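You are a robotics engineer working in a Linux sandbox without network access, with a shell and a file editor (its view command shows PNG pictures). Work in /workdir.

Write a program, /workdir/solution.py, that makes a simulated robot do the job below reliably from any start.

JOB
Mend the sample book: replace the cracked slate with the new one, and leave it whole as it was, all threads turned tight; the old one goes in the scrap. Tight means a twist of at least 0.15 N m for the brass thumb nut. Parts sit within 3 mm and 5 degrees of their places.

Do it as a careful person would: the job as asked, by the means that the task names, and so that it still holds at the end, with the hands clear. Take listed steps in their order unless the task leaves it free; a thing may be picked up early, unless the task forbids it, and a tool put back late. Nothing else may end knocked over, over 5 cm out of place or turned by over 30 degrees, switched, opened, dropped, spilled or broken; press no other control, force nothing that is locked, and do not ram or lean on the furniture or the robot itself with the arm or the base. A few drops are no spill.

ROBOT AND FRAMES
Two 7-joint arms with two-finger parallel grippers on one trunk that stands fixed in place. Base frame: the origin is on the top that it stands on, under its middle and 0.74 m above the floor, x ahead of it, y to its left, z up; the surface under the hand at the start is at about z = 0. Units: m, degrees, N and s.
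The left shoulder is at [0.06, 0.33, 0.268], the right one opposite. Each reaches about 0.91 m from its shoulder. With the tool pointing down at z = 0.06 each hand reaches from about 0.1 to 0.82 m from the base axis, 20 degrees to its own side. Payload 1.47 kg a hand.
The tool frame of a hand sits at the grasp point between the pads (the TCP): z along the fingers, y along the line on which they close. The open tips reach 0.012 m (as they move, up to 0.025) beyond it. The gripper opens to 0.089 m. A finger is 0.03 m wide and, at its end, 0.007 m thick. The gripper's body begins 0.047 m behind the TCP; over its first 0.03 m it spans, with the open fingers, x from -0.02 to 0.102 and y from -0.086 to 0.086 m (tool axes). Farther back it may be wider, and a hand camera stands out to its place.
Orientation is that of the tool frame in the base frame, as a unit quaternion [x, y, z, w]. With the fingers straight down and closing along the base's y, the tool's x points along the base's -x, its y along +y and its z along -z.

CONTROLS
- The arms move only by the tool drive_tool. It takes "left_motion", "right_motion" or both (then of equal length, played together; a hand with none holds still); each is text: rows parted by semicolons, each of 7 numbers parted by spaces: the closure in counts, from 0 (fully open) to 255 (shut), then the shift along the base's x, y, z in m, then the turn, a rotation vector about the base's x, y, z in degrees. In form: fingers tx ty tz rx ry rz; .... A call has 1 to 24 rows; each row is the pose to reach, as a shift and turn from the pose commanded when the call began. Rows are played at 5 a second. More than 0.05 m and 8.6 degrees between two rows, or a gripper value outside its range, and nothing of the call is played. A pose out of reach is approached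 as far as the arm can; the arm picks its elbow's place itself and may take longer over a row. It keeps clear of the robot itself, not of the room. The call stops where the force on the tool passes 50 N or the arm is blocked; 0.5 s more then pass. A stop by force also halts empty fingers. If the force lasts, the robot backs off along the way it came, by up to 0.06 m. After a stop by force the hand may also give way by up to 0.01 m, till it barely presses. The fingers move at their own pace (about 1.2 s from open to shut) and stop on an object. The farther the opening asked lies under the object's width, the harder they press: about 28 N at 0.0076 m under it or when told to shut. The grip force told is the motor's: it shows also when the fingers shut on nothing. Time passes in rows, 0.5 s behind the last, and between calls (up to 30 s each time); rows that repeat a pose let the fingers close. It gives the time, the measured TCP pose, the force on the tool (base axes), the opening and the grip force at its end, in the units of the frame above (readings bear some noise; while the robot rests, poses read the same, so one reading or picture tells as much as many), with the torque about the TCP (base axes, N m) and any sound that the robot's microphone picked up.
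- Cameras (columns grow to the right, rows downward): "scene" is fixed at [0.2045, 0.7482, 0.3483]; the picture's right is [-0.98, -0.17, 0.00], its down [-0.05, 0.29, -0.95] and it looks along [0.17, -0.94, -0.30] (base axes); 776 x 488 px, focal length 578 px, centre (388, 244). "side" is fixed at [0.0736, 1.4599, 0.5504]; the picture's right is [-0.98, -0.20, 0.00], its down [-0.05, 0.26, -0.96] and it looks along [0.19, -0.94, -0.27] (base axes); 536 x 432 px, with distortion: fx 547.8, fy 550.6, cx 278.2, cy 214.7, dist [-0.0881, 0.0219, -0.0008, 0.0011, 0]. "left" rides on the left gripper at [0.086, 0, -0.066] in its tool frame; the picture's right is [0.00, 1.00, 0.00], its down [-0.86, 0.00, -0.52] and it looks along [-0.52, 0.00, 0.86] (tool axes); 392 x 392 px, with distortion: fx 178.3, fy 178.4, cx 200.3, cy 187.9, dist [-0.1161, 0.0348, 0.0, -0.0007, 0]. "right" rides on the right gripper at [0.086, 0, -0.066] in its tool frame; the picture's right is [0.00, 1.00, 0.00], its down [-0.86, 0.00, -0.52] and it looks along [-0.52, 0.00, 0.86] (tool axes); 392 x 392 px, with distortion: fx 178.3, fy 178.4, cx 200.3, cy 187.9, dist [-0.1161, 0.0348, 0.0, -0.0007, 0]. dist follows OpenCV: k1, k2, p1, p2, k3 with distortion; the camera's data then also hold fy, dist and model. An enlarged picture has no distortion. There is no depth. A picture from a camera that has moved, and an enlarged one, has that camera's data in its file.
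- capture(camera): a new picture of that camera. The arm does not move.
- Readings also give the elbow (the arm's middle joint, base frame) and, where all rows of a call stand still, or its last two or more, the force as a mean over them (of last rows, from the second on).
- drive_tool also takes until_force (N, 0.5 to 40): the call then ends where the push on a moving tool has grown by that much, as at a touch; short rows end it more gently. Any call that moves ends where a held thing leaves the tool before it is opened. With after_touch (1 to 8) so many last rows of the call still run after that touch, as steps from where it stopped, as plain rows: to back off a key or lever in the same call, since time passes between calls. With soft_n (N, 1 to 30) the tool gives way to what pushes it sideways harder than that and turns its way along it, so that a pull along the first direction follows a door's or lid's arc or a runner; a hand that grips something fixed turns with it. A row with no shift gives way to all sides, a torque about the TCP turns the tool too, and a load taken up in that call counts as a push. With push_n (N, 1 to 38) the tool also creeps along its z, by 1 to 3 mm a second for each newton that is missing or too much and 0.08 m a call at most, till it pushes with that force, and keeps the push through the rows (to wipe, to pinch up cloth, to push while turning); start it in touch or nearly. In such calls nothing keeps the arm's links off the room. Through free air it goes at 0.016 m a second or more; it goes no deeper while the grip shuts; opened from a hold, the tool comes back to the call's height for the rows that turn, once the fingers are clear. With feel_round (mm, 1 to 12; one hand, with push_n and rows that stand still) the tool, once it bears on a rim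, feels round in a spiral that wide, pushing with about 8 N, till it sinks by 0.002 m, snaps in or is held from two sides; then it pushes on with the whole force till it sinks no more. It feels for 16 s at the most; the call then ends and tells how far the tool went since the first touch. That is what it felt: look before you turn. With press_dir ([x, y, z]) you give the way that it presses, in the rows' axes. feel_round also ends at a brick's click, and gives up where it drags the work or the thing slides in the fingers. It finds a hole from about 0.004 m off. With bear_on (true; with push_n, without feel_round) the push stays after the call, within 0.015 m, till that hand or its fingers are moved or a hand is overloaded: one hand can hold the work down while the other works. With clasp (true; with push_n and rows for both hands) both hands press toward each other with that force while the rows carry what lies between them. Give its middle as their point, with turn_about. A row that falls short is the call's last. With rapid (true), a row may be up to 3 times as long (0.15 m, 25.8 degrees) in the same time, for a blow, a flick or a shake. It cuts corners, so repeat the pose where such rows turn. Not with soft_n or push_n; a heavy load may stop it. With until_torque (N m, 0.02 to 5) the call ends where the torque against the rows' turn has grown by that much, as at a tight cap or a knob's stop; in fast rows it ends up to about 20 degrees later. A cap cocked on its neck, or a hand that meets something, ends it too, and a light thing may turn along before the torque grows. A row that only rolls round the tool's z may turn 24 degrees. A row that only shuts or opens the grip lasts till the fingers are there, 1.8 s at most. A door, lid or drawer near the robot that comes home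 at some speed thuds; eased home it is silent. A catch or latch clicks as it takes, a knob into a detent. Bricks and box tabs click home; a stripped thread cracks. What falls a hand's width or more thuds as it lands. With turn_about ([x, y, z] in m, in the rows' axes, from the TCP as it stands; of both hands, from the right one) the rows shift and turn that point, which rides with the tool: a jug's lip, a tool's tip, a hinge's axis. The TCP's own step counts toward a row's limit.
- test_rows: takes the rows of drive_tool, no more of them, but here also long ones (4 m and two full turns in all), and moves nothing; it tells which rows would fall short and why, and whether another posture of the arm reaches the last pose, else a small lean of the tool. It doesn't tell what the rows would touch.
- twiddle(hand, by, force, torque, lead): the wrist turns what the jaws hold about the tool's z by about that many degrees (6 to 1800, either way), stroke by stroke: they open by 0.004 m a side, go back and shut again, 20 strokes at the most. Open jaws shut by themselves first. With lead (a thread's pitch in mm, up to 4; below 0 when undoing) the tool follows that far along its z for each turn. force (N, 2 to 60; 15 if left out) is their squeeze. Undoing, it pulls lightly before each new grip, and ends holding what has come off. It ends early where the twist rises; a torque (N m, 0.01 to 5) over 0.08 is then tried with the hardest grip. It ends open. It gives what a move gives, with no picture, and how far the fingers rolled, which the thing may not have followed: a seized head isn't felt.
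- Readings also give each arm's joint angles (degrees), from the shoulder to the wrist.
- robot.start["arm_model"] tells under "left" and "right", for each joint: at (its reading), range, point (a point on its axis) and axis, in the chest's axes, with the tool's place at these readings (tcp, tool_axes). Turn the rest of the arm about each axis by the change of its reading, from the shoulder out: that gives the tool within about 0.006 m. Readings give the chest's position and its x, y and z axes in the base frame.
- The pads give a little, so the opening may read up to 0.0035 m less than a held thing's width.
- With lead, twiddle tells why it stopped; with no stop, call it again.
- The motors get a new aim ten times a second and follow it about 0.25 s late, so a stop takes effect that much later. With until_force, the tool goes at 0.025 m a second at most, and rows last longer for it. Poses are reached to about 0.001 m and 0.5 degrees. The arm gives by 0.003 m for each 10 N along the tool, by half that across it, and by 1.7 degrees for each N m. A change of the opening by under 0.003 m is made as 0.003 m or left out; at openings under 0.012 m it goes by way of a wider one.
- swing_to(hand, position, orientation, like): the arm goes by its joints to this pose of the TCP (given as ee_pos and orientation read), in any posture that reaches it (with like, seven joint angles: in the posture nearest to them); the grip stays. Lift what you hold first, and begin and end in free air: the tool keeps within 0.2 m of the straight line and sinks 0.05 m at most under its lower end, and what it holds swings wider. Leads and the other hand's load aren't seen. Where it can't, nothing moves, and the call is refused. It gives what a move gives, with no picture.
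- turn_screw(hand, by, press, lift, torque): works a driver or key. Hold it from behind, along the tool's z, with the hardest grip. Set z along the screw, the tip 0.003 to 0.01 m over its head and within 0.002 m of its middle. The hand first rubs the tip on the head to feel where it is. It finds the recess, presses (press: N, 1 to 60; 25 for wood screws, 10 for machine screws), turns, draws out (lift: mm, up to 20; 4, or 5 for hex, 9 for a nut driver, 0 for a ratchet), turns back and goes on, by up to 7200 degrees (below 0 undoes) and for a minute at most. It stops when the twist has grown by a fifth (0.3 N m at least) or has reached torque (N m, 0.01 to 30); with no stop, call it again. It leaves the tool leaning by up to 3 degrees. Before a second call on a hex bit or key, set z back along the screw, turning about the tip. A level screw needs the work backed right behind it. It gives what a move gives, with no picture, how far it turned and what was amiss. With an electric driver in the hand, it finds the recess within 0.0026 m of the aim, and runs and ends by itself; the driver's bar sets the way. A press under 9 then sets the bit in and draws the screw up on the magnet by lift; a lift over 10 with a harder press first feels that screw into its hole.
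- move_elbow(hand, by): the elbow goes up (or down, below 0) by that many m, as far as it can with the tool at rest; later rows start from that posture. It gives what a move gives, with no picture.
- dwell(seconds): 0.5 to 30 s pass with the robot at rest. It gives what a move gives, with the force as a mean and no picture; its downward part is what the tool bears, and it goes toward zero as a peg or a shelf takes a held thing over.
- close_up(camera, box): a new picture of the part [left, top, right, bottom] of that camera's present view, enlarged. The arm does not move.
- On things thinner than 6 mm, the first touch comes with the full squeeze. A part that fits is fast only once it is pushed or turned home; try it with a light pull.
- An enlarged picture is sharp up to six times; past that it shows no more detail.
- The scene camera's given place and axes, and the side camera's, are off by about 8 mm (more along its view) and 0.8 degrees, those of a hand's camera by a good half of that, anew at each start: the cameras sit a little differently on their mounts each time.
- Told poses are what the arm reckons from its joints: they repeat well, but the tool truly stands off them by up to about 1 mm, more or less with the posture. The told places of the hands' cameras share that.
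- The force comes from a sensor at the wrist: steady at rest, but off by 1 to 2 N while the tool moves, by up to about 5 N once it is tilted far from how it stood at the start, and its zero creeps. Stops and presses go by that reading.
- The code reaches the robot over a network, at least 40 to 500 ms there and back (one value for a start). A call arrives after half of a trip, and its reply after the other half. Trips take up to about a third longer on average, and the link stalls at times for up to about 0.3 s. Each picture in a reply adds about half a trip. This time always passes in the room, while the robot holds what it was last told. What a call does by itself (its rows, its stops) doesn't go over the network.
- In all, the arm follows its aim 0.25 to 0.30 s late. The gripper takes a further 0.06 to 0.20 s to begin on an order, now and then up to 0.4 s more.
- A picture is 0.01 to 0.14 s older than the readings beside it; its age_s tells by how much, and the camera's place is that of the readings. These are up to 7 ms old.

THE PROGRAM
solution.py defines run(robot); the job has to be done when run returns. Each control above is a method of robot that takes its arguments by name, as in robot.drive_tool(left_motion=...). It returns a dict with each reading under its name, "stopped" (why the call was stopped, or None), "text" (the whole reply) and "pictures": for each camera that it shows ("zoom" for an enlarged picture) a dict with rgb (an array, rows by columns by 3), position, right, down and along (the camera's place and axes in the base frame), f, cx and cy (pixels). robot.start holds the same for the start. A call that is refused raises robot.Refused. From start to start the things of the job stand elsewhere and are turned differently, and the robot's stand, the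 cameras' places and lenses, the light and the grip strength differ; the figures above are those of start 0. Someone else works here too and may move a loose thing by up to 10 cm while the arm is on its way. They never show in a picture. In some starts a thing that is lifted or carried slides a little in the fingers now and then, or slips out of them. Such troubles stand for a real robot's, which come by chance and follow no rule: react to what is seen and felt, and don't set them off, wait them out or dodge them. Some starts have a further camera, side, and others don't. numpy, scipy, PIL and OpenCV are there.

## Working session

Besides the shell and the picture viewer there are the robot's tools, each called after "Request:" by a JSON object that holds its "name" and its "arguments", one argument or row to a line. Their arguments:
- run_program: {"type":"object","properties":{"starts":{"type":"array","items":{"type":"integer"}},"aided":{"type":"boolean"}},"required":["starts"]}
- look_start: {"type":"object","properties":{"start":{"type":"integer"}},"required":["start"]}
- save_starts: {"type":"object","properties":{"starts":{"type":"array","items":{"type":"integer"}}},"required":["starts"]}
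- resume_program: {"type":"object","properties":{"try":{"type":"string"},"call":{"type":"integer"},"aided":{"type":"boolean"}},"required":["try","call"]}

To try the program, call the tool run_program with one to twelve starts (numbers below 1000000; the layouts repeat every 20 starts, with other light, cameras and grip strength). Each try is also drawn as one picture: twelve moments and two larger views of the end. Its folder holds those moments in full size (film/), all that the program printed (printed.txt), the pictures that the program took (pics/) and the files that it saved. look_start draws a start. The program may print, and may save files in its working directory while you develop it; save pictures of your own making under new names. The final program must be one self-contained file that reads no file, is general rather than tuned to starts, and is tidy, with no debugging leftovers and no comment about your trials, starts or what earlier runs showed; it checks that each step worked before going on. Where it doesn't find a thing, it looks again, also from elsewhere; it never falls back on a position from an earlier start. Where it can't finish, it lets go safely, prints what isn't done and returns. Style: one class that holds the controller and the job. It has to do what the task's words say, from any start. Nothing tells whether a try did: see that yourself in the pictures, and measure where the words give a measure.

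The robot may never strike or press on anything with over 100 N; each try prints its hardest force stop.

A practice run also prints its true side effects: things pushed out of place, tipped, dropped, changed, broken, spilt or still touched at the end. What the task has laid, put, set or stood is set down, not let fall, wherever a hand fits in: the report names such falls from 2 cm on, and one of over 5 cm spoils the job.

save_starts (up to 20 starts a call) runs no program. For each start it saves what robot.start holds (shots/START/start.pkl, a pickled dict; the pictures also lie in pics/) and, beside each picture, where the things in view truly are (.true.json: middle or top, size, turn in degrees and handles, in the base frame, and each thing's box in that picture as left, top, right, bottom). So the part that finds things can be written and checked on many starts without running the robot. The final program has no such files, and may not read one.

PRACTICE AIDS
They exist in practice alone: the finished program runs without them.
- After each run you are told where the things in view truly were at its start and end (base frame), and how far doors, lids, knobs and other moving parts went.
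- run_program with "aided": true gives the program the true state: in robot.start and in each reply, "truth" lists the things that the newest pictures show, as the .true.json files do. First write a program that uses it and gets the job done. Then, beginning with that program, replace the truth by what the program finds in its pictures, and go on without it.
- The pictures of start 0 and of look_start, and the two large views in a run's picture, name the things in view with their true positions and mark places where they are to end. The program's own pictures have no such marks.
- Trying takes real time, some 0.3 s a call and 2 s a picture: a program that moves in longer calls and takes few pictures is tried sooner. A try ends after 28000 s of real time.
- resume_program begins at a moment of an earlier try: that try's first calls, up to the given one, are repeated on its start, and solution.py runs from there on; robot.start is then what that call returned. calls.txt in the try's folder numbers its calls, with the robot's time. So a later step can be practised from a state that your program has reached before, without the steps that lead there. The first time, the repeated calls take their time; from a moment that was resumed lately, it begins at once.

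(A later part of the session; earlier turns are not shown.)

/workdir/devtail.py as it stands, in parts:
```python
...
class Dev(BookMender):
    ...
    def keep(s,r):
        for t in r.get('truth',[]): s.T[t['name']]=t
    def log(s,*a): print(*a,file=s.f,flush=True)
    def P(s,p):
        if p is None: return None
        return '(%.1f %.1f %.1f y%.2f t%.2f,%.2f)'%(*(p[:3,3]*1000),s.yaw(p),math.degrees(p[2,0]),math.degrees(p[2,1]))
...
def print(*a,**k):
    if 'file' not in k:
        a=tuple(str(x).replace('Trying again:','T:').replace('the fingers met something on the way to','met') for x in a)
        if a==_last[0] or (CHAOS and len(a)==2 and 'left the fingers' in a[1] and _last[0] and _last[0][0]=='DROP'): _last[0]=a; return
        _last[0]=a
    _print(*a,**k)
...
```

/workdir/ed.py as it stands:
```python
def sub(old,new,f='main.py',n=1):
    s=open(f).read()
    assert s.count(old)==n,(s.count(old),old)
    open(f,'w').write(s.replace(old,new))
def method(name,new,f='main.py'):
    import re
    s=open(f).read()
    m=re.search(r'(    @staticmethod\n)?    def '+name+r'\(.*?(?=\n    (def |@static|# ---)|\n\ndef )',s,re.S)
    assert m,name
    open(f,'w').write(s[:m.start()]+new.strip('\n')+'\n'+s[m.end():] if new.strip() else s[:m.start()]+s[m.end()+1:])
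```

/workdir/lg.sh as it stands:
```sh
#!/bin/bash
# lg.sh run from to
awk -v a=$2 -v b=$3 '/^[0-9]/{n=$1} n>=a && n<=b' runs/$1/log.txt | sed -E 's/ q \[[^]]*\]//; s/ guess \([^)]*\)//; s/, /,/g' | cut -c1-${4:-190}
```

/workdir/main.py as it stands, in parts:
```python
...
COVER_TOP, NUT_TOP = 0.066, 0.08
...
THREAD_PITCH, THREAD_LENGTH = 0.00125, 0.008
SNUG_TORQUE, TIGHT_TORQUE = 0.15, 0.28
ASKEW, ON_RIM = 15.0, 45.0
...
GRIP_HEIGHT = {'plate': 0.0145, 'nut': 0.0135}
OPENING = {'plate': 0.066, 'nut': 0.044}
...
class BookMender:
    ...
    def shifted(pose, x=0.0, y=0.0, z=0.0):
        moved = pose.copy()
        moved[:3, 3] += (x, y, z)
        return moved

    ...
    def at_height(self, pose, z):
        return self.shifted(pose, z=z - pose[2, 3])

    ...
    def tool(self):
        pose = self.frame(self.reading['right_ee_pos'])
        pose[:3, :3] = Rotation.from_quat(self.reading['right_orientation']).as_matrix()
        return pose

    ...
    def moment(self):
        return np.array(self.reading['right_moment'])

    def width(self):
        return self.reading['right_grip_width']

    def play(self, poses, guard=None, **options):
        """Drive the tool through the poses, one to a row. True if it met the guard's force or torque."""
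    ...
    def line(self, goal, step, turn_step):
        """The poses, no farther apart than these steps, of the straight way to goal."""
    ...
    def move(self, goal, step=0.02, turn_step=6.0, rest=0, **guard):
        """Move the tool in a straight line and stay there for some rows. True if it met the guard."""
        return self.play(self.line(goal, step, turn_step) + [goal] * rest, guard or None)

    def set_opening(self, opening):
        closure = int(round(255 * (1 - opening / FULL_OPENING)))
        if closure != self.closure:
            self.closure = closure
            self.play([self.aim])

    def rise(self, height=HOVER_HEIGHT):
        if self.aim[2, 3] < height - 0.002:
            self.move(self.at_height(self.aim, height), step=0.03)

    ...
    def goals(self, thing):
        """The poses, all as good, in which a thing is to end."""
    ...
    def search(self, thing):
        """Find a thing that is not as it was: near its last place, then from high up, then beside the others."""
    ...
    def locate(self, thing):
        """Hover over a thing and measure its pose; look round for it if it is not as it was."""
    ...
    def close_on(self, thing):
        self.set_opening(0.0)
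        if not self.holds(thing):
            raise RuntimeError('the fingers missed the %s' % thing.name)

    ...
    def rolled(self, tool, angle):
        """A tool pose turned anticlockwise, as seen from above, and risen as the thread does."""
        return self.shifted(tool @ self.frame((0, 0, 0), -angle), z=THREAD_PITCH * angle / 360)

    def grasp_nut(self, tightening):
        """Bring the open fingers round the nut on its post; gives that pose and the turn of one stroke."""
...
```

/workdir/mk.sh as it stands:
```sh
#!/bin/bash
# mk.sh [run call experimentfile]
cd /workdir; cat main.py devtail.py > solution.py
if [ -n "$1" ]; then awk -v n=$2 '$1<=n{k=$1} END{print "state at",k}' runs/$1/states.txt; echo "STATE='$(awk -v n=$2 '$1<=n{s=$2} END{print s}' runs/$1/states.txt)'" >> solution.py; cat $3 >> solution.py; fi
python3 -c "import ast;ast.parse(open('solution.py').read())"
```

Request:
{"name": "run_program", "arguments": {
  "starts": [3008,3003,3011,3012,3013,3014,3015,3016,3017,3018,3019],
  "aided": false
}}

```text
start 3008: the program ran to its end; ended at 841 s after 428 calls; force stops 0; side effects: none; picture: runs/055_start3008/film.png
truly, at the start (base frame, m): sample book back middle [0.343, -0.161, 0.039], turned -45.0 degrees; cork sample middle [0.343, -0.161, 0.021], turned -45.0 degrees; brick sample middle [0.343, -0.161, 0.031], turned -45.0 degrees; new slate middle [0.205, -0.405, 0.005], turned 64.0 degrees; oak sample middle [0.343, -0.161, 0.051], turned -45.0 degrees; sample book cover middle [0.343, -0.161, 0.061], turned -45.0 degrees; brass thumb nut middle [0.301, -0.119, 0.073], turned -45.0 degrees; cracked slate middle [0.343, -0.161, 0.041], turned -45.0 degrees; scrap top [0.285, 0.159, 0.004],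 turned -56.0 degrees; sample book leaflet middle [0.563, -0.257, 0.133], turned -90.0 degrees; scrap tray middle [0.285, 0.159, 0.013], turned -56.0 degrees
truly, at the end (base frame, m): sample book back middle [0.343, -0.161, 0.039], turned -44.0 degrees; cork sample middle [0.343, -0.161, 0.021], turned -44.0 degrees; brick sample middle [0.343, -0.161, 0.031], turned -44.0 degrees; new slate middle [0.343, -0.161, 0.041], turned -44.0 degrees; oak sample middle [0.342, -0.161, 0.051], turned -44.0 degrees; sample book cover middle [0.342, -0.161, 0.061], turned -44.0 degrees; brass thumb nut middle [0.3, -0.119, 0.073], turned 85.0 degrees; cracked slate middle [0.286, 0.161, 0.009], turned -56.0 degrees; scrap top [0.285, 0.159, 0.004], turned -56.0 degrees; sample book leaflet middle [0.563, -0.257, 0.133], turned -90.0 degrees; scrap tray middle [0.285, 0.159, 0.013], turned -56.0 degrees
T: the sample left the fingers
T: met the sample
The book is mended.
calls 428 time 841.1

start 3003: the program ran to its end; ended at 717 s after 398 calls; force stops 0; side effects: none; picture: runs/055_start3003/film.png
truly, at the start (base frame, m): sample book back middle [0.285, -0.27, 0.039], turned -111.0 degrees; cork sample middle [0.285, -0.27, 0.021], turned -111.0 degrees; brick sample middle [0.285, -0.27, 0.031], turned -111.0 degrees; new slate middle [0.313, -0.499, 0.005], turned 2.0 degrees; oak sample middle [0.285, -0.27, 0.051], turned -111.0 degrees; sample book cover middle [0.285, -0.27, 0.061], turned -111.0 degrees; brass thumb nut middle [0.306, -0.214, 0.073], turned -111.0 degrees; cracked slate middle [0.285, -0.27, 0.041], turned -111.0 degrees; scrap top [0.368, 0.114, 0.004], turned -109.0 degrees; sample book leaflet middle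 [0.608, -0.083, 0.133], turned -99.0 degrees; scrap tray middle [0.368, 0.114, 0.013], turned -109.0 degrees
truly, at the end (base frame, m): sample book back middle [0.283, -0.27, 0.039], turned -110.0 degrees; cork sample middle [0.284, -0.27, 0.021], turned -110.0 degrees; brick sample middle [0.284, -0.27, 0.031], turned -110.0 degrees; new slate middle [0.284, -0.27, 0.041], turned -110.0 degrees; oak sample middle [0.283, -0.269, 0.051], turned -110.0 degrees; sample book cover middle [0.283, -0.269, 0.061], turned -110.0 degrees; brass thumb nut middle [0.304, -0.213, 0.073], turned 5.0 degrees; cracked slate middle [0.369, 0.112, 0.009], turned -109.0 degrees; scrap top [0.368, 0.114, 0.004], turned -109.0 degrees; sample book leaflet middle [0.608, -0.083, 0.133], turned -99.0 degrees; scrap tray middle [0.368, 0.114, 0.013], turned -109.0 degrees
T: the new slate left the fingers
The book is mended.
calls 398 time 716.5

start 3011: the program ran to its end; ended at 735 s after 400 calls; force stops 0; side effects: none; picture: runs/055_start3011/film.png
truly, at the start (base frame, m): sample book back middle [0.267, -0.083, 0.039], turned -49.0 degrees; cork sample middle [0.267, -0.083, 0.021], turned -49.0 degrees; brick sample middle [0.267, -0.083, 0.031], turned -49.0 degrees; new slate middle [0.359, -0.281, 0.005], turned -163.0 degrees; oak sample middle [0.267, -0.083, 0.051], turned -49.0 degrees; sample book cover middle [0.267, -0.083, 0.061], turned -49.0 degrees; brass thumb nut middle [0.227, -0.038, 0.073], turned -49.0 degrees; cracked slate middle [0.267, -0.083, 0.041], turned -49.0 degrees; scrap top [0.441, 0.083, 0.004], turned -89.0 degrees; scrap tray middle [0.441, 0.083, 0.013], turned -89.0 degrees; sample book leaflet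 middle [0.621, 0.015, 0.133], turned -89.0 degrees
truly, at the end (base frame, m): sample book back middle [0.264, -0.084, 0.039], turned -47.0 degrees; cork sample middle [0.264, -0.084, 0.021], turned -47.0 degrees; brick sample middle [0.264, -0.084, 0.031], turned -47.0 degrees; new slate middle [0.264, -0.084, 0.041], turned -48.0 degrees; oak sample middle [0.264, -0.083, 0.051], turned -47.0 degrees; sample book cover middle [0.264, -0.084, 0.061], turned -48.0 degrees; brass thumb nut middle [0.223, -0.04, 0.073], turned 166.0 degrees; cracked slate middle [0.441, 0.083, 0.009], turned -90.0 degrees; scrap top [0.441, 0.083, 0.004], turned -89.0 degrees; scrap tray middle [0.441, 0.083, 0.013], turned -89.0 degrees; sample book leaflet middle [0.621, 0.015, 0.133], turned -89.0 degrees
T: the thumb nut has shifted in the fingers
The book is mended.
calls 400 time 734.9

start 3012: the program ran to its end; ended at 860 s after 405 calls; force stops 0; side effects: none; picture: runs/055_start3012/film.png
truly, at the start (base frame, m): sample book back middle [0.3, -0.147, 0.039], turned -51.0 degrees; cork sample middle [0.3, -0.147, 0.021], turned -51.0 degrees; brick sample middle [0.3, -0.147, 0.031], turned -51.0 degrees; new slate middle [0.423, -0.333, 0.005], turned -163.0 degrees; oak sample middle [0.3, -0.147, 0.051], turned -51.0 degrees; sample book cover middle [0.3, -0.147, 0.061], turned -51.0 degrees; brass thumb nut middle [0.263, -0.1, 0.073], turned -51.0 degrees; cracked slate middle [0.3, -0.147, 0.041], turned -51.0 degrees; scrap top [0.252, 0.202, 0.004], turned -111.0 degrees; sample book leaflet middle [0.58, 0.035, 0.133], turned -95.0 degrees; scrap tray middle [0.252, 0.202, 0.013], turned -111.0 degrees
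truly, at the end (base frame, m): sample book back middle [0.3, -0.149, 0.039], turned -50.0 degrees; cork sample middle [0.3, -0.149, 0.021], turned -50.0 degrees; brick sample middle [0.3, -0.149, 0.031], turned -50.0 degrees; new slate middle [0.3, -0.148, 0.041], turned -50.0 degrees; oak sample middle [0.3, -0.149, 0.051], turned -50.0 degrees; sample book cover middle [0.3, -0.149, 0.061], turned -50.0 degrees; brass thumb nut middle [0.262, -0.103, 0.073], turned 75.0 degrees; cracked slate middle [0.251, 0.201, 0.009], turned 69.0 degrees; scrap top [0.252, 0.202, 0.004], turned -111.0 degrees; sample book leaflet middle [0.58, 0.035, 0.133], turned -95.0 degrees; scrap tray middle [0.252, 0.202, 0.013], turned -111.0 degrees
T: met the sample
T: the cover left the fingers
The book is mended.
calls 405 time 859.9

start 3013: the program ran to its end; ended at 769 s after 386 calls; force stops 0; side effects: none; picture: runs/055_start3013/film.png
truly, at the start (base frame, m): sample book back middle [0.356, -0.184, 0.039], turned -78.0 degrees; cork sample middle [0.356, -0.184, 0.021], turned -78.0 degrees; brick sample middle [0.356, -0.184, 0.031], turned -78.0 degrees; new slate middle [0.42, -0.467, 0.005], turned -73.0 degrees; oak sample middle [0.356, -0.184, 0.051], turned -78.0 degrees; sample book cover middle [0.356, -0.184, 0.061], turned -78.0 degrees; brass thumb nut middle [0.344, -0.125, 0.073], turned -78.0 degrees; cracked slate middle [0.356, -0.184, 0.041], turned -78.0 degrees; scrap top [0.178, 0.078, 0.004], turned -72.0 degrees; sample book leaflet middle [0.571, -0.039, 0.133], turned -43.0 degrees; scrap tray middle [0.178, 0.078, 0.013], turned -72.0 degrees
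truly, at the end (base frame, m): sample book back middle [0.356, -0.184, 0.039], turned -77.0 degrees; cork sample middle [0.356, -0.184, 0.021], turned -77.0 degrees; brick sample middle [0.356, -0.184, 0.031], turned -77.0 degrees; new slate middle [0.357, -0.184, 0.041], turned -77.0 degrees; oak sample middle [0.357, -0.184, 0.051], turned -77.0 degrees; sample book cover middle [0.357, -0.184, 0.061], turned -77.0 degrees; brass thumb nut middle [0.343, -0.126, 0.073], turned 37.0 degrees; cracked slate middle [0.178, 0.078, 0.009], turned -72.0 degrees; scrap top [0.178, 0.078, 0.004], turned -72.0 degrees; sample book leaflet middle [0.571, -0.039, 0.133], turned -43.0 degrees; scrap tray middle [0.178, 0.078, 0.013], turned -72.0 degrees
The book is mended.
calls 386 time 768.7

start 3014: the program ran to its end; ended at 750 s after 394 calls; force stops 0; side effects: none; picture: runs/055_start3014/film.png
truly, at the start (base frame, m): sample book back middle [0.236, -0.135, 0.039], turned -150.0 degrees; cork sample middle [0.236, -0.135, 0.021], turned -150.0 degrees; brick sample middle [0.236, -0.135, 0.031], turned -150.0 degrees; new slate middle [0.211, -0.318, 0.005], turned -43.0 degrees; oak sample middle [0.236, -0.135, 0.051], turned -150.0 degrees; sample book cover middle [0.236, -0.135, 0.061], turned -150.0 degrees; brass thumb nut middle [0.288, -0.106, 0.073], turned -150.0 degrees; cracked slate middle [0.236, -0.135, 0.041], turned -150.0 degrees; scrap top [0.307, 0.133, 0.004], turned -106.0 degrees; sample book leaflet middle [0.58, 0.014, 0.133], turned -104.0 degrees; scrap tray middle [0.307, 0.133, 0.013], turned -106.0 degrees; tape measure middle [0.68, -0.65, 0.033], turned -115.0 degrees
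truly, at the end (base frame, m): sample book back middle [0.237, -0.137, 0.039], turned -151.0 degrees; cork sample middle [0.237, -0.137, 0.021], turned -151.0 degrees; brick sample middle [0.237, -0.137, 0.031], turned -151.0 degrees; new slate middle [0.237, -0.136, 0.041], turned -151.0 degrees; oak sample middle [0.237, -0.137, 0.051], turned -151.0 degrees; sample book cover middle [0.237, -0.137, 0.061], turned -151.0 degrees; brass thumb nut middle [0.289, -0.107, 0.073], turned 26.0 degrees; cracked slate middle [0.309, 0.131, 0.009], turned -107.0 degrees; scrap top [0.307, 0.133, 0.004], turned -106.0 degrees; scrap tray middle [0.307, 0.133, 0.013], turned -106.0 degrees; sample book leaflet middle [0.58, 0.014, 0.133], turned -104.0 degrees
The book is mended.
calls 394 time 750.1

start 3015: the program ran to its end; ended at 714 s after 413 calls; force stops 0; side effects: none; picture: runs/055_start3015/film.png
truly, at the start (base frame, m): sample book back middle [0.244, -0.09, 0.039], turned -81.0 degrees; cork sample middle [0.244, -0.09, 0.021], turned -81.0 degrees; brick sample middle [0.244, -0.09, 0.031], turned -81.0 degrees; new slate middle [0.41, -0.193, 0.005], turned 154.0 degrees; oak sample middle [0.244, -0.09, 0.051], turned -81.0 degrees; sample book cover middle [0.244, -0.09, 0.061], turned -81.0 degrees; brass thumb nut middle [0.235, -0.031, 0.073], turned -81.0 degrees; cracked slate middle [0.244, -0.09, 0.041], turned -81.0 degrees; scrap top [0.42, 0.108, 0.004], turned -106.0 degrees; scrap tray middle [0.42, 0.108, 0.013], turned -106.0 degrees; sample book leaflet middle [0.669, -0.11, 0.133], turned -100.0 degrees; tape measure middle [0.73, -0.6, 0.033], turned -115.0 degrees
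truly, at the end (base frame, m): sample book back middle [0.243, -0.09, 0.039], turned -81.0 degrees; cork sample middle [0.244, -0.089, 0.021], turned -81.0 degrees; brick sample middle [0.244, -0.089, 0.031], turned -81.0 degrees; new slate middle [0.243, -0.089, 0.041], turned -81.0 degrees; oak sample middle [0.243, -0.09, 0.051], turned -81.0 degrees; sample book cover middle [0.243, -0.089, 0.061], turned -81.0 degrees; brass thumb nut middle [0.234, -0.03, 0.073], turned 26.0 degrees; cracked slate middle [0.422, 0.108, 0.009], turned -106.0 degrees; scrap top [0.42, 0.108, 0.004], turned -106.0 degrees; scrap tray middle [0.42, 0.108, 0.013], turned -106.0 degrees; sample book leaflet middle [0.669, -0.11, 0.133], turned -100.0 degrees
T: the cracked slate left the fingers
T: the thumb nut left the fingers
The book is mended.
calls 413 time 714.4

start 3016: the program ran to its end; ended at 664 s after 385 calls; force stops 0; side effects: none; picture: runs/055_start3016/film.png
truly, at the start (base frame, m): sample book back middle [0.248, -0.123, 0.039], turned -85.0 degrees; cork sample middle [0.248, -0.123, 0.021], turned -85.0 degrees; brick sample middle [0.248, -0.123, 0.031], turned -85.0 degrees; new slate middle [0.265, -0.317, 0.005], turned -176.0 degrees; oak sample middle [0.248, -0.123, 0.051], turned -85.0 degrees; sample book cover middle [0.248, -0.123, 0.061], turned -85.0 degrees; brass thumb nut middle [0.243, -0.063, 0.073], turned -85.0 degrees; cracked slate middle [0.248, -0.123, 0.041], turned -85.0 degrees; scrap top [0.317, 0.133, 0.004], turned -98.0 degrees; sample book leaflet middle [0.647, -0.207, 0.133], turned -85.0 degrees; scrap tray middle [0.317, 0.133, 0.013], turned -98.0 degrees; tape measure middle [0.73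, -0.7, 0.033], turned -115.0 degrees
truly, at the end (base frame, m): sample book back middle [0.248, -0.123, 0.039], turned -85.0 degrees; cork sample middle [0.248, -0.123, 0.021], turned -85.0 degrees; brick sample middle [0.248, -0.123, 0.031], turned -85.0 degrees; new slate middle [0.249, -0.123, 0.041], turned -85.0 degrees; oak sample middle [0.249, -0.123, 0.051], turned -85.0 degrees; sample book cover middle [0.249, -0.123, 0.061], turned -85.0 degrees; brass thumb nut middle [0.243, -0.063, 0.073], turned 62.0 degrees; cracked slate middle [0.319, 0.13, 0.009], turned -98.0 degrees; scrap top [0.317, 0.133, 0.004], turned -98.0 degrees; scrap tray middle [0.317, 0.133, 0.013], turned -98.0 degrees; sample book leaflet middle [0.647, -0.207, 0.133], turned -85.0 degrees
The book is mended.
calls 385 time 664.1

start 3017: the program ran to its end; ended at 719 s after 374 calls; force stops 0; side effects: none; picture: runs/055_start3017/film.png
truly, at the start (base frame, m): sample book back middle [0.191, -0.017, 0.039], turned -106.0 degrees; cork sample middle [0.191, -0.017, 0.021], turned -106.0 degrees; brick sample middle [0.191, -0.017, 0.031], turned -106.0 degrees; new slate middle [0.318, -0.245, 0.005], turned 131.0 degrees; oak sample middle [0.191, -0.017, 0.051], turned -106.0 degrees; sample book cover middle [0.191, -0.017, 0.061], turned -106.0 degrees; brass thumb nut middle [0.207, 0.041, 0.073], turned -106.0 degrees; cracked slate middle [0.191, -0.017, 0.041], turned -106.0 degrees; scrap top [0.366, 0.182, 0.004], turned -84.0 degrees; sample book leaflet middle [0.603, -0.108, 0.133], turned -88.0 degrees; scrap tray middle [0.366, 0.182, 0.013], turned -84.0 degrees
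truly, at the end (base frame, m): sample book back middle [0.191, -0.018, 0.039], turned -106.0 degrees; cork sample middle [0.191, -0.018, 0.021], turned -106.0 degrees; brick sample middle [0.191, -0.018, 0.031], turned -106.0 degrees; new slate middle [0.191, -0.017, 0.041], turned -105.0 degrees; oak sample middle [0.191, -0.018, 0.051], turned -106.0 degrees; sample book cover middle [0.191, -0.018, 0.061], turned -106.0 degrees; brass thumb nut middle [0.207, 0.04, 0.073], turned 2.0 degrees; cracked slate middle [0.368, 0.182, 0.009], turned -85.0 degrees; scrap top [0.366, 0.182, 0.004], turned -84.0 degrees; scrap tray middle [0.366, 0.182, 0.013], turned -84.0 degrees; sample book leaflet middle [0.603, -0.108, 0.133], turned -88.0 degrees
The book is mended.
calls 374 time 718.9

start 3018: the program ran to its end; ended at 799 s after 496 calls; force stops 0; side effects: none; picture: runs/055_start3018/film.png
truly, at the start (base frame, m): sample book back middle [0.217, -0.287, 0.039], turned -81.0 degrees; cork sample middle [0.217, -0.287, 0.021], turned -81.0 degrees; brick sample middle [0.217, -0.287, 0.031], turned -81.0 degrees; new slate middle [0.323, -0.214, 0.005], turned -85.0 degrees; oak sample middle [0.217, -0.287, 0.051], turned -81.0 degrees; sample book cover middle [0.217, -0.287, 0.061], turned -81.0 degrees; brass thumb nut middle [0.207, -0.227, 0.073], turned -81.0 degrees; cracked slate middle [0.217, -0.287, 0.041], turned -81.0 degrees; scrap top [0.318, 0.097, 0.004], turned -93.0 degrees; sample book leaflet middle [0.567, -0.097, 0.133], turned -92.0 degrees; scrap tray middle [0.318, 0.097, 0.013], turned -93.0 degrees
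truly, at the end (base frame, m): sample book back middle [0.216, -0.287, 0.039], turned -80.0 degrees; cork sample middle [0.216, -0.287, 0.021], turned -80.0 degrees; brick sample middle [0.216, -0.287, 0.031], turned -80.0 degrees; new slate middle [0.216, -0.287, 0.041], turned -80.0 degrees; oak sample middle [0.216, -0.287, 0.051], turned -80.0 degrees; sample book cover middle [0.216, -0.287, 0.061], turned -80.0 degrees; brass thumb nut middle [0.206, -0.228, 0.073], turned -87.0 degrees; cracked slate middle [0.321, 0.092, 0.009], turned 87.0 degrees; scrap top [0.318, 0.097, 0.004], turned -93.0 degrees; sample book leaflet middle [0.567, -0.097, 0.133], turned -92.0 degrees; scrap tray middle [0.318, 0.097, 0.013], turned -93.0 degrees
T: the cracked slate left the fingers
The book is mended.
calls 496 time 798.6

start 3019: the program ran to its end; ended at 808 s after 391 calls; force stops 0; side effects: none; picture: runs/055_start3019/film.png
truly, at the start (base frame, m): sample book back middle [0.272, -0.157, 0.039], turned -76.0 degrees; cork sample middle [0.272, -0.157, 0.021], turned -76.0 degrees; brick sample middle [0.272, -0.157, 0.031], turned -76.0 degrees; new slate middle [0.265, -0.394, 0.005], turned 64.0 degrees; oak sample middle [0.272, -0.157, 0.051], turned -76.0 degrees; sample book cover middle [0.272, -0.157, 0.061], turned -76.0 degrees; brass thumb nut middle [0.258, -0.098, 0.073], turned -76.0 degrees; cracked slate middle [0.272, -0.157, 0.041], turned -76.0 degrees; scrap top [0.327, 0.107, 0.004], turned -99.0 degrees; scrap tray middle [0.327, 0.107, 0.013], turned -99.0 degrees; sample book leaflet middle [0.622, -0.261, 0.133], turned -75.0 degrees
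truly, at the end (base frame, m): sample book back middle [0.271, -0.157, 0.039], turned -75.0 degrees; cork sample middle [0.271, -0.157, 0.021], turned -75.0 degrees; brick sample middle [0.271, -0.157, 0.031], turned -75.0 degrees; new slate middle [0.271, -0.157, 0.041], turned -75.0 degrees; oak sample middle [0.271, -0.157, 0.051], turned -75.0 degrees; sample book cover middle [0.271, -0.156, 0.061], turned -75.0 degrees; brass thumb nut middle [0.256, -0.099, 0.073], turned 75.0 degrees; cracked slate middle [0.329, 0.108, 0.009], turned -100.0 degrees; scrap top [0.327, 0.107, 0.004], turned -99.0 degrees; scrap tray middle [0.327, 0.107, 0.013], turned -99.0 degrees; sample book leaflet middle [0.622, -0.261, 0.133], turned -75.0 degrees
The book is mended.
calls 391 time 807.9
```

```bash
cd /workdir && cp main.py main_v9.py && python3 - <<'E'
import glob,re,numpy as np
for f in sorted(glob.glob('runs/055*/log.txt')):
    L=open(f).read().split('\n')
    R=np.array([eval(l.split('res ')[1]) for l in L if ' res ' in l and 'confirm<locate' in l])
    us=[l for l in L if 'unscrew<pick' in l]
    feds=[re.search(r'(True|False) (\d+) calls',l).groups() for l in L if l.startswith('   FED')]
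    print(f[5:-8],'res rms',np.sqrt((R**2).mean(0)).round(1),'max',abs(R).max(0),'strokes',sum('set_opening<unscrew' in l for l in L),'tq stops',sum('stopped' in l for l in us),'pulls',sum('pulls_free' in l for l in L),'feeds',' '.join(n+('' if ok=='True' else '!') for ok,n in feds))
E
grep -h "tighten<fasten" runs/055*/log.txt | grep stopped | sed -E 's/.*M \[([^]]*)\].*/\1/' | awk -F, '{printf "%s ", $3} END{print ""}'
```

```text
055_start3003 res rms [0.7 0.6 0.4] max [1.3 1.3 0.7] strokes 14 tq stops 0 pulls 6 feeds 16 16 16 16
055_start3008 res rms [0.2 0.4 0.4] max [0.4 0.8 1.1] strokes 14 tq stops 0 pulls 5 feeds 16 17 18 10
055_start3011 res rms [0.5 0.4 0.4] max [0.8 0.9 0.8] strokes 14 tq stops 0 pulls 8 feeds 16 16 16 6
055_start3012 res rms [0.3 0.5 0.4] max [0.7 1.2 0.6] strokes 14 tq stops 0 pulls 7 feeds 16 16 17 6
055_start3013 res rms [0.4 0.3 0.3] max [0.9 0.8 0.6] strokes 14 tq stops 0 pulls 6 feeds 16 18 16 6
055_start3014 res rms [0.7 0.6 0.4] max [1.5 1.3 0.7] strokes 14 tq stops 0 pulls 7 feeds 16 16 17 6
055_start3015 res rms [0.4 0.3 0.4] max [0.9 0.6 0.7] strokes 14 tq stops 0 pulls 5 feeds 16 17 16 6
055_start3016 res rms [0.4 0.5 0.3] max [0.8 1.4 0.8] strokes 14 tq stops 0 pulls 5 feeds 21 16 16 8
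055_start3017 res rms [0.3 0.8 0.3] max [0.6 1.5 0.6] strokes 14 tq stops 0 pulls 5 feeds 19 19 16 6
055_start3018 res rms [0.5 0.5 0.4] max [0.9 0.9 0.9] strokes 24 tq stops 0 pulls 7 feeds 17 16 16 6
055_start3019 res rms [0.5 0.4 0.2] max [1.3 0.9 0.6] strokes 14 tq stops 0 pulls 6 feeds 16 16 17 6
 0.0  -0.15  -0.1  -0.07  -0.1  -0.13  -0.14  -0.15  -0.05  -0.18  -0.04 
```

```bash
cd /workdir && awk 'length>120{print FILENAME": "FNR": "length}' main.py; python3 -m pyflakes main.py 2>&1 | head; python3 - <<'E'
import re
s=open('/workdir/main.py').read()
for n in set(re.findall(r'\b[A-Z][A-Z_]{2,}\b',s)):
    if len(re.findall(r'\b'+n+r'\b',s))<2: print('unused',n)
for n in re.findall(r'def (\w+)\(self',s)+re.findall(r'staticmethod\n    def (\w+)',s):
    if not re.search(r'\.'+n+r'\b',s): print('unused method',n)
E
```

```text
main.py: 179: 122
main.py: 403: 122
main.py: 570: 121
main.py: 698: 133
main.py: 771: 121
main.py: 797: 125
main.py: 1072: 124
main.py: 1334: 122
main.py: 1496: 121
python3.13: No module named pyflakes
unused TCP
unused INTER_LINEAR
unused MORPH_CLOSE
unused BORDER_CONSTANT
unused method __init__
```

```bash
cd /workdir && for r in runs/055*; do echo -n "${r#runs/055_}: "; grep "tighten" $r/log.txt | tail -6 | head -4 | sed -E 's/^([0-9]+) .* y(-?[0-9.]+) .*F \[[^,]*, [^,]*, ([^]]*)\] M \[[^,]*, [^,]*, ([^]]*)\] (w[0-9.]+).*\] ?(\{.stopped)?.*/y\2 Mz\4 \5 \6|/' | tr '\n' ' '; echo; done; cat runs/055_start3016/printed.txt | tail -3; ls runs/055_start3016 | grep -v "jpg\|map"
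```

```text
start3003: y100.55 Mz0.01 w43.6 | y23.65 Mz0.0 w29.2 {'stopped| y21.79 Mz0.02 w28.8 {'stopped| y20.98 Mz0.05 w28.8 {'stopped| 
start3008: y116.24 Mz0.0 w43.9 | y26.82 Mz-0.15 w27.7 {'stopped| y18.64 Mz-0.24 w27.7 {'stopped| y17.25 Mz-0.27 w27.7 {'stopped| 
start3011: y135.33 Mz-0.02 w43.7 | y46.67 Mz-0.1 w29.2 {'stopped| y45.03 Mz-0.09 w29.2 {'stopped| y44.67 Mz-0.05 w29.2 {'stopped| 
start3012: y123.64 Mz0.01 w43.6 | y15.40 Mz-0.07 w27.6 {'stopped| y8.72 Mz-0.18 w27.6 {'stopped| y7.45 Mz-0.25 w27.6 {'stopped| 
start3013: y111.03 Mz-0.02 w43.9 | y23.32 Mz-0.1 w27.6 {'stopped| y16.21 Mz-0.14 w27.6 {'stopped| y14.48 Mz-0.16 w27.6 {'stopped| 
start3014: y119.49 Mz-0.03 w44.1 | y12.74 Mz-0.13 w27.5 {'stopped| y4.59 Mz-0.2 w27.5 {'stopped| y3.09 Mz-0.23 w27.5 {'stopped| 
start3015: y134.82 Mz0.02 w43.6 | y55.28 Mz-0.14 w27.6 {'stopped| y49.29 Mz-0.12 w27.6 {'stopped| y48.01 Mz-0.21 w27.6 {'stopped| 
start3016: y130.87 Mz0.0 w43.6 | y48.67 Mz-0.15 w27.6 {'stopped| y40.96 Mz-0.11 w27.6 {'stopped| y39.01 Mz-0.26 w27.6 {'stopped| 
start3017: y143.38 Mz0.0 w43.5 | y64.42 Mz-0.05 w29.1 {'stopped| y61.34 Mz-0.01 w29.1 {'stopped| y60.93 Mz0.05 w28.8 {'stopped| 
start3018: y30.27 Mz-0.02 w44.0 | y-14.36 Mz-0.18 w27.6 {'stopped| y-18.76 Mz-0.2 w27.6 {'stopped| y-20.04 Mz-0.28 w27.6 {'stopped| 
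start3019: y124.97 Mz0.0 w43.9 | y48.01 Mz-0.04 w29.2 {'stopped| y44.16 Mz-0.03 w29.2 {'stopped| y43.33 Mz-0.03 w29.2 {'stopped| 
The book is mended.
calls 385 time 664.1
calls.txt
film
film.png
log.txt
pics
printed.txt
solution.py
states.txt
```

```bash
cd /workdir && ./lg.sh 055_start3016 374 386 140 | grep -v "fit\|NOTE"; ./lg.sh 055_start3019 380 392 140| grep -v "fit\|NOTE"; cat > x1.py <<'E'
def experiment(d):
    def T():
        r=d.robot.capture(camera='right'); d.keep(r); print(d.P(d.tool()).split()[3],d.moment()[2],d.width(),[(t['yaw']) for k,t in d.T.items() if k in('sample book back','brass thumb nut')],end='; ')
    d.reading=d.robot.start
    T()
    d.reading=d.robot.drive_tool(right_motion='255 0 0 0 0 0 0'); T()
    for i in range(16):
        d.reading=d.robot.drive_tool(right_motion='255 0 0 0 0 0 -0.6;255 0 0 0 0 0 -0.6;255 0 0 0 0 0 -0.6'); T()
E
./mk.sh 055_start3016 380 x1.py
```

```text
374 648s tighten<fasten (242.9 -63.0 93.8 y-19.70 t-0.11,0.02) F [-2.4,1.4,-0.1] M [0.09,0.12,-0.01] w29.6 
375 650s set_opening<tighten (243.8 -63.4 93.8 y-19.70 t0.45,-0.08) F [-0.3,0.2,-0.3] M [0.02,0.01,0.0] w43.6 
376 652s tighten<fasten (243.2 -63.4 93.8 y130.87 t-0.15,-0.06) F [0.5,0.0,-0.4] M [0.03,0.04,0.0] w43.6 
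377 653s set_opening<close_on (243.3 -63.1 94.1 y130.71 t-0.05,-0.10) F [0.4,-0.1,-0.4] M [0.04,0.05,-0.03] w27.6 
378 655s tighten<fasten (243.1 -63.2 93.9 y48.67 t-0.10,-0.05) F [0.9,1.2,-0.3] M [0.03,0.19,-0.15] w27.6 {'stopped': 'stopped in row 8 (rig
379 658s <genexpr><tighten (243.1 -63.1 93.8 y40.96 t-0.07,-0.15) F [-0.6,0.2,0.0] M [0.03,0.01,-0.11] w27.6 {'stopped': 'stopped in row 5 (
380 659s <genexpr><tighten (243.1 -63.1 93.8 y39.01 t-0.11,-0.04) F [0.1,-0.1,-0.3] M [0.02,-0.04,-0.26] w27.6 {'stopped': 'stopped in row 3
381 660s set_opening<tighten (243.1 -63.1 93.8 y39.52 t-0.07,-0.15) F [0.4,0.1,-0.4] M [0.01,0.03,0.01] w44.0 
382 661s rise<tighten (242.4 -63.6 140.0 y39.62 t0.04,-0.11) F [0.3,-0.2,-0.5] M [0.04,0.03,0.0] w44.0 
383 663s travel<locate (243.1 -63.4 140.3 y60.67 t0.00,0.00) F [0.5,-0.1,-0.5] M [0.04,0.04,0.0] w44.0 
384 PIC confirm<locate res [-0.0,-0.4,0.3]
   RECOVER None
385 664s rise<withdraw (243.3 -62.9 200.3 y60.51 t0.26,0.02) F [0.4,0.1,-0.3] M [0.02,0.02,0.0] w44.0 
380 790s tighten<fasten (256.3 -98.6 94.5 y-25.18 t0.05,0.22) F [-0.2,0.4,-0.1] M [-0.04,-0.02,0.02] w29.7 
381 791s set_opening<tighten (256.3 -98.6 94.5 y-25.18 t0.05,0.22) F [-0.0,0.2,-0.1] M [-0.06,-0.01,0.02] w43.7 
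382 794s tighten<fasten (256.0 -98.4 94.4 y124.97 t-0.20,0.11) F [-0.1,0.3,-0.2] M [-0.02,-0.02,0.0] w43.9 
383 796s set_opening<close_on (256.0 -98.4 94.3 y124.72 t-0.20,0.11) F [0.1,0.3,0.0] M [-0.02,-0.03,0.02] w29.7 
384 798s tighten<fasten (256.4 -98.4 94.1 y48.01 t-0.15,0.06) F [0.3,0.1,0.3] M [-0.02,-0.01,-0.04] w29.2 {'stopped': 'stopped in row 8 (rig
385 800s <genexpr><tighten (256.4 -98.4 94.0 y44.16 t-0.15,0.06) F [-0.2,0.4,0.1] M [0.01,-0.03,-0.03] w29.2 {'stopped': 'stopped in row 3 (
386 801s <genexpr><tighten (256.5 -98.3 94.0 y43.33 t-0.15,0.06) F [0.2,0.3,0.0] M [0.03,-0.01,-0.03] w29.2 {'stopped': 'stopped in row 3 (r
387 803s set_opening<tighten (256.5 -98.3 94.0 y43.43 t-0.15,0.06) F [-0.0,0.1,-0.0] M [0.0,-0.02,0.02] w44.4 
388 804s rise<tighten (256.2 -98.0 140.2 y43.43 t-0.15,0.06) F [0.3,0.1,-0.1] M [0.01,0.01,0.02] w44.4 
389 806s travel<locate (257.1 -99.2 140.0 y44.92 t-0.15,0.06) F [-0.1,0.2,0.0] M [-0.02,-0.02,0.02] w44.4 
390 PIC confirm<locate res [0.2,-0.3,0.0]
   RECOVER None
391 808s rise<withdraw (256.4 -98.7 199.3 y44.92 t-0.15,0.06) F [-0.2,0.1,0.0] M [-0.01,-0.04,0.02] w44.4 
state at 319
```

Request:
{"name": "resume_program", "arguments": {
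  "try": "055_start3016",
  "call": 381,
  "aided": true
}}

```text
start 3016: the program ran to its end; ended at 682 s after 35 calls; force stops 0; side effects: none; picture: runs/056_start3016/film.png
truly, at the start (base frame, m): sample book back middle [0.248, -0.123, 0.039], turned -85.0 degrees; cork sample middle [0.248, -0.123, 0.021], turned -85.0 degrees; brick sample middle [0.248, -0.123, 0.031], turned -85.0 degrees; new slate middle [0.265, -0.317, 0.005], turned -176.0 degrees; oak sample middle [0.248, -0.123, 0.051], turned -85.0 degrees; sample book cover middle [0.248, -0.123, 0.061], turned -85.0 degrees; brass thumb nut middle [0.243, -0.063, 0.073], turned -85.0 degrees; cracked slate middle [0.248, -0.123, 0.041], turned -85.0 degrees; scrap top [0.317, 0.133, 0.004], turned -98.0 degrees; sample book leaflet middle [0.647, -0.207, 0.133], turned -85.0 degrees; scrap tray middle [0.317, 0.133, 0.013], turned -98.0 degrees; tape measure middle [0.73, -0.7, 0.033], turned -115.0 degrees
truly, at the end (base frame, m): sample book back middle [0.249, -0.123, 0.039], turned -85.0 degrees; cork sample middle [0.249, -0.123, 0.021], turned -85.0 degrees; brick sample middle [0.249, -0.123, 0.031], turned -85.0 degrees; new slate middle [0.249, -0.123, 0.041], turned -85.0 degrees; oak sample middle [0.248, -0.123, 0.051], turned -85.0 degrees; sample book cover middle [0.249, -0.123, 0.061], turned -85.0 degrees; brass thumb nut middle [0.244, -0.063, 0.073], turned 61.0 degrees; cracked slate middle [0.319, 0.13, 0.009], turned -98.0 degrees; scrap top [0.317, 0.133, 0.004], turned -98.0 degrees; scrap tray middle [0.317, 0.133, 0.013], turned -98.0 degrees; sample book leaflet middle [0.647, -0.207, 0.133], turned -85.0 degrees
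y38.64 0.0 0.044 [-85.0, 61.0]; y38.64 0.0 0.0 [-85.0, 61.0]; y38.17 0.0 0.0 [-85.0, 61.0]; y37.70 0.0 0.0 [-85.0, 61.0]; y36.98 -0.01 0.0 [-85.0, 61.0]; y36.47 0.0 0.0 [-85.0, 61.0]; y35.75 0.0 0.0 [-85.0, 61.0]; y35.17 0.0 0.0 [-85.0, 61.0]; y34.69 0.0 0.0 [-85.0, 61.0]; y33.97 -0.01 0.0 [-85.0, 61.0]; y33.46 -0.01 0.0 [-85.0, 61.0]; y32.77 0.0 0.0 [-85.0, 61.0]; y32.30 0.0 0.0 [-85.0, 61.0]; y31.58 0.0 0.0 [-85.0, 61.0]; y31.10 0.0 0.0 [-85.0, 61.0]; y30.60 0.0 0.0 [-85.0, 61.0]; y29.80 0.0 0.0 [-85.0, 61.0]; y29.32 0.0 0.0 [-85.0, 61.0]; calls 319 time 681.9
```

```bash
cd /workdir; tail -7 runs/055_start3016/calls.txt; head -3 runs/056_start3016/calls.txt; cat runs/056_start3016/log.txt | head -3; ls -la --time-style=full-iso runs/056_start3016 | head -8
```

```text
378 657.9 s drive_tool
379 659.0 s drive_tool
380 660.2 s drive_tool
381 661.2 s drive_tool
382 662.9 s drive_tool
383 663.0 s close_up
384 664.1 s drive_tool
1 2.6 s drive_tool
2 6.3 s swing_to
3 9.4 s swing_to
total 1520
drwxr-xr-x   4 agent agent    4096 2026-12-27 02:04:29.332672948 +0000 .
drwxr-xr-x 134 agent agent    4096 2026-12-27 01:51:43.852640661 +0000 ..
-rw-r--r--   1 agent agent    9249 1970-01-01 00:00:00.000000000 +0000 calls.txt
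drwxr-xr-x   2 agent agent    4096 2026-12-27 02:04:29.324672947 +0000 film
-rw-r--r--   1 agent agent 1418434 1970-01-01 00:00:00.000000000 +0000 film.png
-rw-r--r--   1 agent agent       0 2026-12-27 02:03:26.725781788 +0000 log.txt
drwxr-xr-x   2 agent agent    4096 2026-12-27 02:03:57.830627696 +0000 pics
```

View /workdir/runs/056_start3016/film.png

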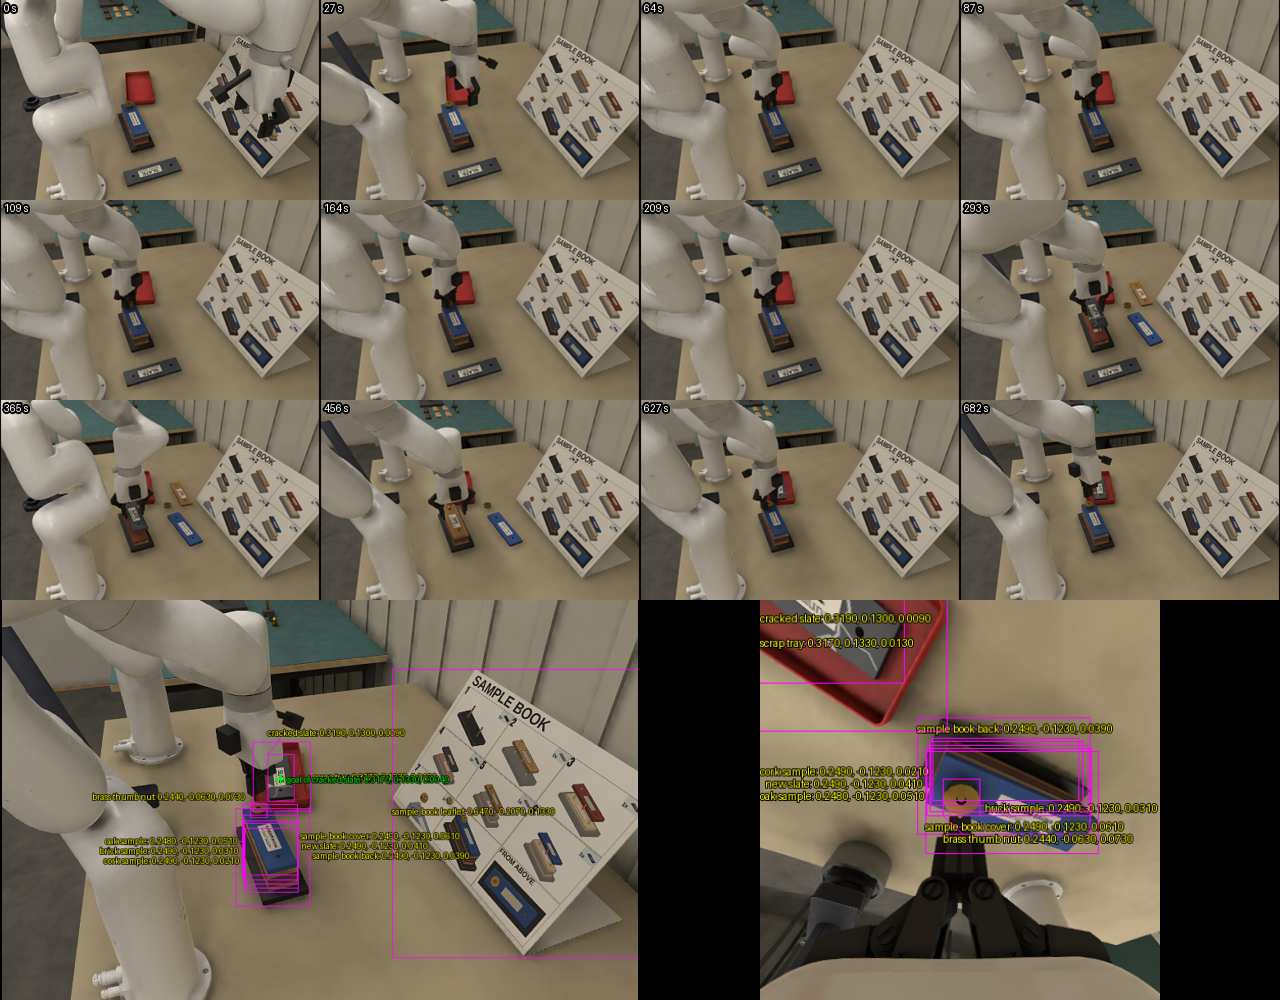

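```bash
cd /workdir && cat > x1.py <<'E'
def experiment(d):
    def T():
        r=d.robot.capture(camera='right'); d.keep(r); print(d.P(d.tool()).split()[3],d.moment()[2],round(d.width()*1e3,1),[(t['yaw']) for k,t in d.T.items() if k in('sample book back','brass thumb nut')],end='; ')
    def D(m): d.reading=d.robot.drive_tool(right_motion=m)
    D(';'.join('129 0 0 %.4f 0 0 0'%z for z in np.linspace(-0.005,-0.0462,9))); T()
    D('255 0 0 0 0 0 0'); T()
    for i in range(18):
        D('255 0 0 0 0 0 -0.5;255 0 0 0 0 0 -0.5;255 0 0 0 0 0 -0.5'); T()
E
./mk.sh 055_start3016 380 x1.py
```

```text
state at 319
```

Request:
{"name": "resume_program", "arguments": {
  "try": "055_start3016",
  "call": 381,
  "aided": true
}}

```text
start 3016: the program ran to its end; ended at 687 s after 40 calls; force stops 0; side effects: book nut is still touched; picture: runs/057_start3016/film.png
truly, at the start (base frame, m): sample book back middle [0.248, -0.123, 0.039], turned -85.0 degrees; cork sample middle [0.248, -0.123, 0.021], turned -85.0 degrees; brick sample middle [0.248, -0.123, 0.031], turned -85.0 degrees; new slate middle [0.265, -0.317, 0.005], turned -176.0 degrees; oak sample middle [0.248, -0.123, 0.051], turned -85.0 degrees; sample book cover middle [0.248, -0.123, 0.061], turned -85.0 degrees; brass thumb nut middle [0.243, -0.063, 0.073], turned -85.0 degrees; cracked slate middle [0.248, -0.123, 0.041], turned -85.0 degrees; scrap top [0.317, 0.133, 0.004], turned -98.0 degrees; sample book leaflet middle [0.647, -0.207, 0.133], turned -85.0 degrees; scrap tray middle [0.317, 0.133, 0.013], turned -98.0 degrees; tape measure middle [0.73, -0.7, 0.033], turned -115.0 degrees
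truly, at the end (base frame, m): sample book back middle [0.249, -0.123, 0.039], turned -85.0 degrees; cork sample middle [0.249, -0.123, 0.021], turned -85.0 degrees; brick sample middle [0.249, -0.123, 0.031], turned -85.0 degrees; new slate middle [0.249, -0.123, 0.041], turned -85.0 degrees; oak sample middle [0.248, -0.123, 0.051], turned -85.0 degrees; sample book cover middle [0.249, -0.123, 0.061], turned -85.0 degrees; brass thumb nut middle [0.244, -0.063, 0.073], turned 54.0 degrees; cracked slate middle [0.319, 0.13, 0.009], turned -98.0 degrees; scrap top [0.317, 0.133, 0.004], turned -98.0 degrees; scrap tray middle [0.317, 0.133, 0.013], turned -98.0 degrees; sample book leaflet middle [0.647, -0.207, 0.133], turned -85.0 degrees
y38.68 0.0 44.0 [-85.0, 61.0]; y38.68 0.04 27.6 [-85.0, 61.0]; y38.54 0.23 27.6 [-85.0, 61.0]; y38.17 0.17 27.6 [-85.0, 60.0]; y37.45 0.27 27.6 [-85.0, 60.0]; y37.20 0.13 27.6 [-85.0, 60.0]; y36.62 0.24 27.6 [-85.0, 59.0]; y36.36 0.16 27.6 [-85.0, 59.0]; y35.64 0.32 27.6 [-85.0, 58.0]; y35.28 0.27 27.6 [-85.0, 58.0]; y34.69 0.32 27.6 [-85.0, 57.0]; y33.97 0.23 27.6 [-85.0, 57.0]; y33.83 0.13 27.6 [-85.0, 57.0]; y33.24 0.31 27.6 [-85.0, 56.0]; y32.63 0.25 27.6 [-85.0, 56.0]; y32.27 0.19 27.6 [-85.0, 55.0]; y31.80 0.29 27.6 [-85.0, 55.0]; y31.21 0.26 27.6 [-85.0, 54.0]; y30.60 0.29 27.6 [-85.0, 54.0]; y30.38 0.25 27.6 [-85.0, 54.0]; calls 319 time 686.9
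```

```bash
cd /workdir && cat > e.py <<'E'
from ed import *
sub("SNUG_TORQUE, TIGHT_TORQUE = 0.15, 0.28","SNUG_TORQUE, TIGHT_TORQUE = 0.15, 0.25")
method('tighten','''    def draw_up(self, end, unloaded):
        """Turn the snug nut on toward end by small steps. True once it bears the tight torque with the hand at rest."""
        for pose in self.line(end, 0.001, 1.5)[:30]:
            self.play([pose] * 2)
            if (self.moment() - unloaded)[2] > TIGHT_TORQUE:
                return True
        return False

    def tighten(self):
        """Turn the nut down, stroke by stroke, till it is tight. False if it only spins."""
        grip, stroke = self.grasp_nut(tightening=True)
        for _ in range(math.ceil(9 * 360 / -stroke)):
            self.move(grip, turn_step=22.0, rest=1)
            unloaded, end = self.moment(), self.shifted(self.rolled(grip, stroke), z=-0.0002)
            self.close_on(self.nut)
            tight = self.move(end, turn_step=12.0, until_torque=SNUG_TORQUE) and self.draw_up(end, unloaded)
            self.set_opening(OPENING['nut'])
            if tight:
                break
            grip = self.at_height(grip, max(self.rolled(grip, stroke)[2, 3], NUT_TOP + GRIP_HEIGHT['nut']))
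        self.nut.pose = self.at_height(self.nut.pose, NUT_TOP)
        self.rise()
        return tight
''')
E
python3 e.py; cat > x1.py <<'E'
def experiment(d):
    def T():
        r=d.robot.capture(camera='right'); d.keep(r); return [(t['yaw']) for k,t in d.T.items() if k in('sample book back','brass thumb nut')]
    d.held=None; d.aim=d.tool(); d.closure=129; d.nut.pose=d.goals(d.nut)[0]; d.locate(d.nut)
    for back in (40,75,110,143,160):
        grip,stroke=d.grasp_nut(False); d.close_on(d.nut); d.move(d.rolled(grip,min(back,150)),turn_step=12); d.set_opening(0.044); a=T()
        n=d.n; ok=d.tighten(); print('back',back,a,'tight',ok,d.n-n,'calls',T())
E
./mk.sh 055_start3016 380 x1.py
```

```text
state at 319
```

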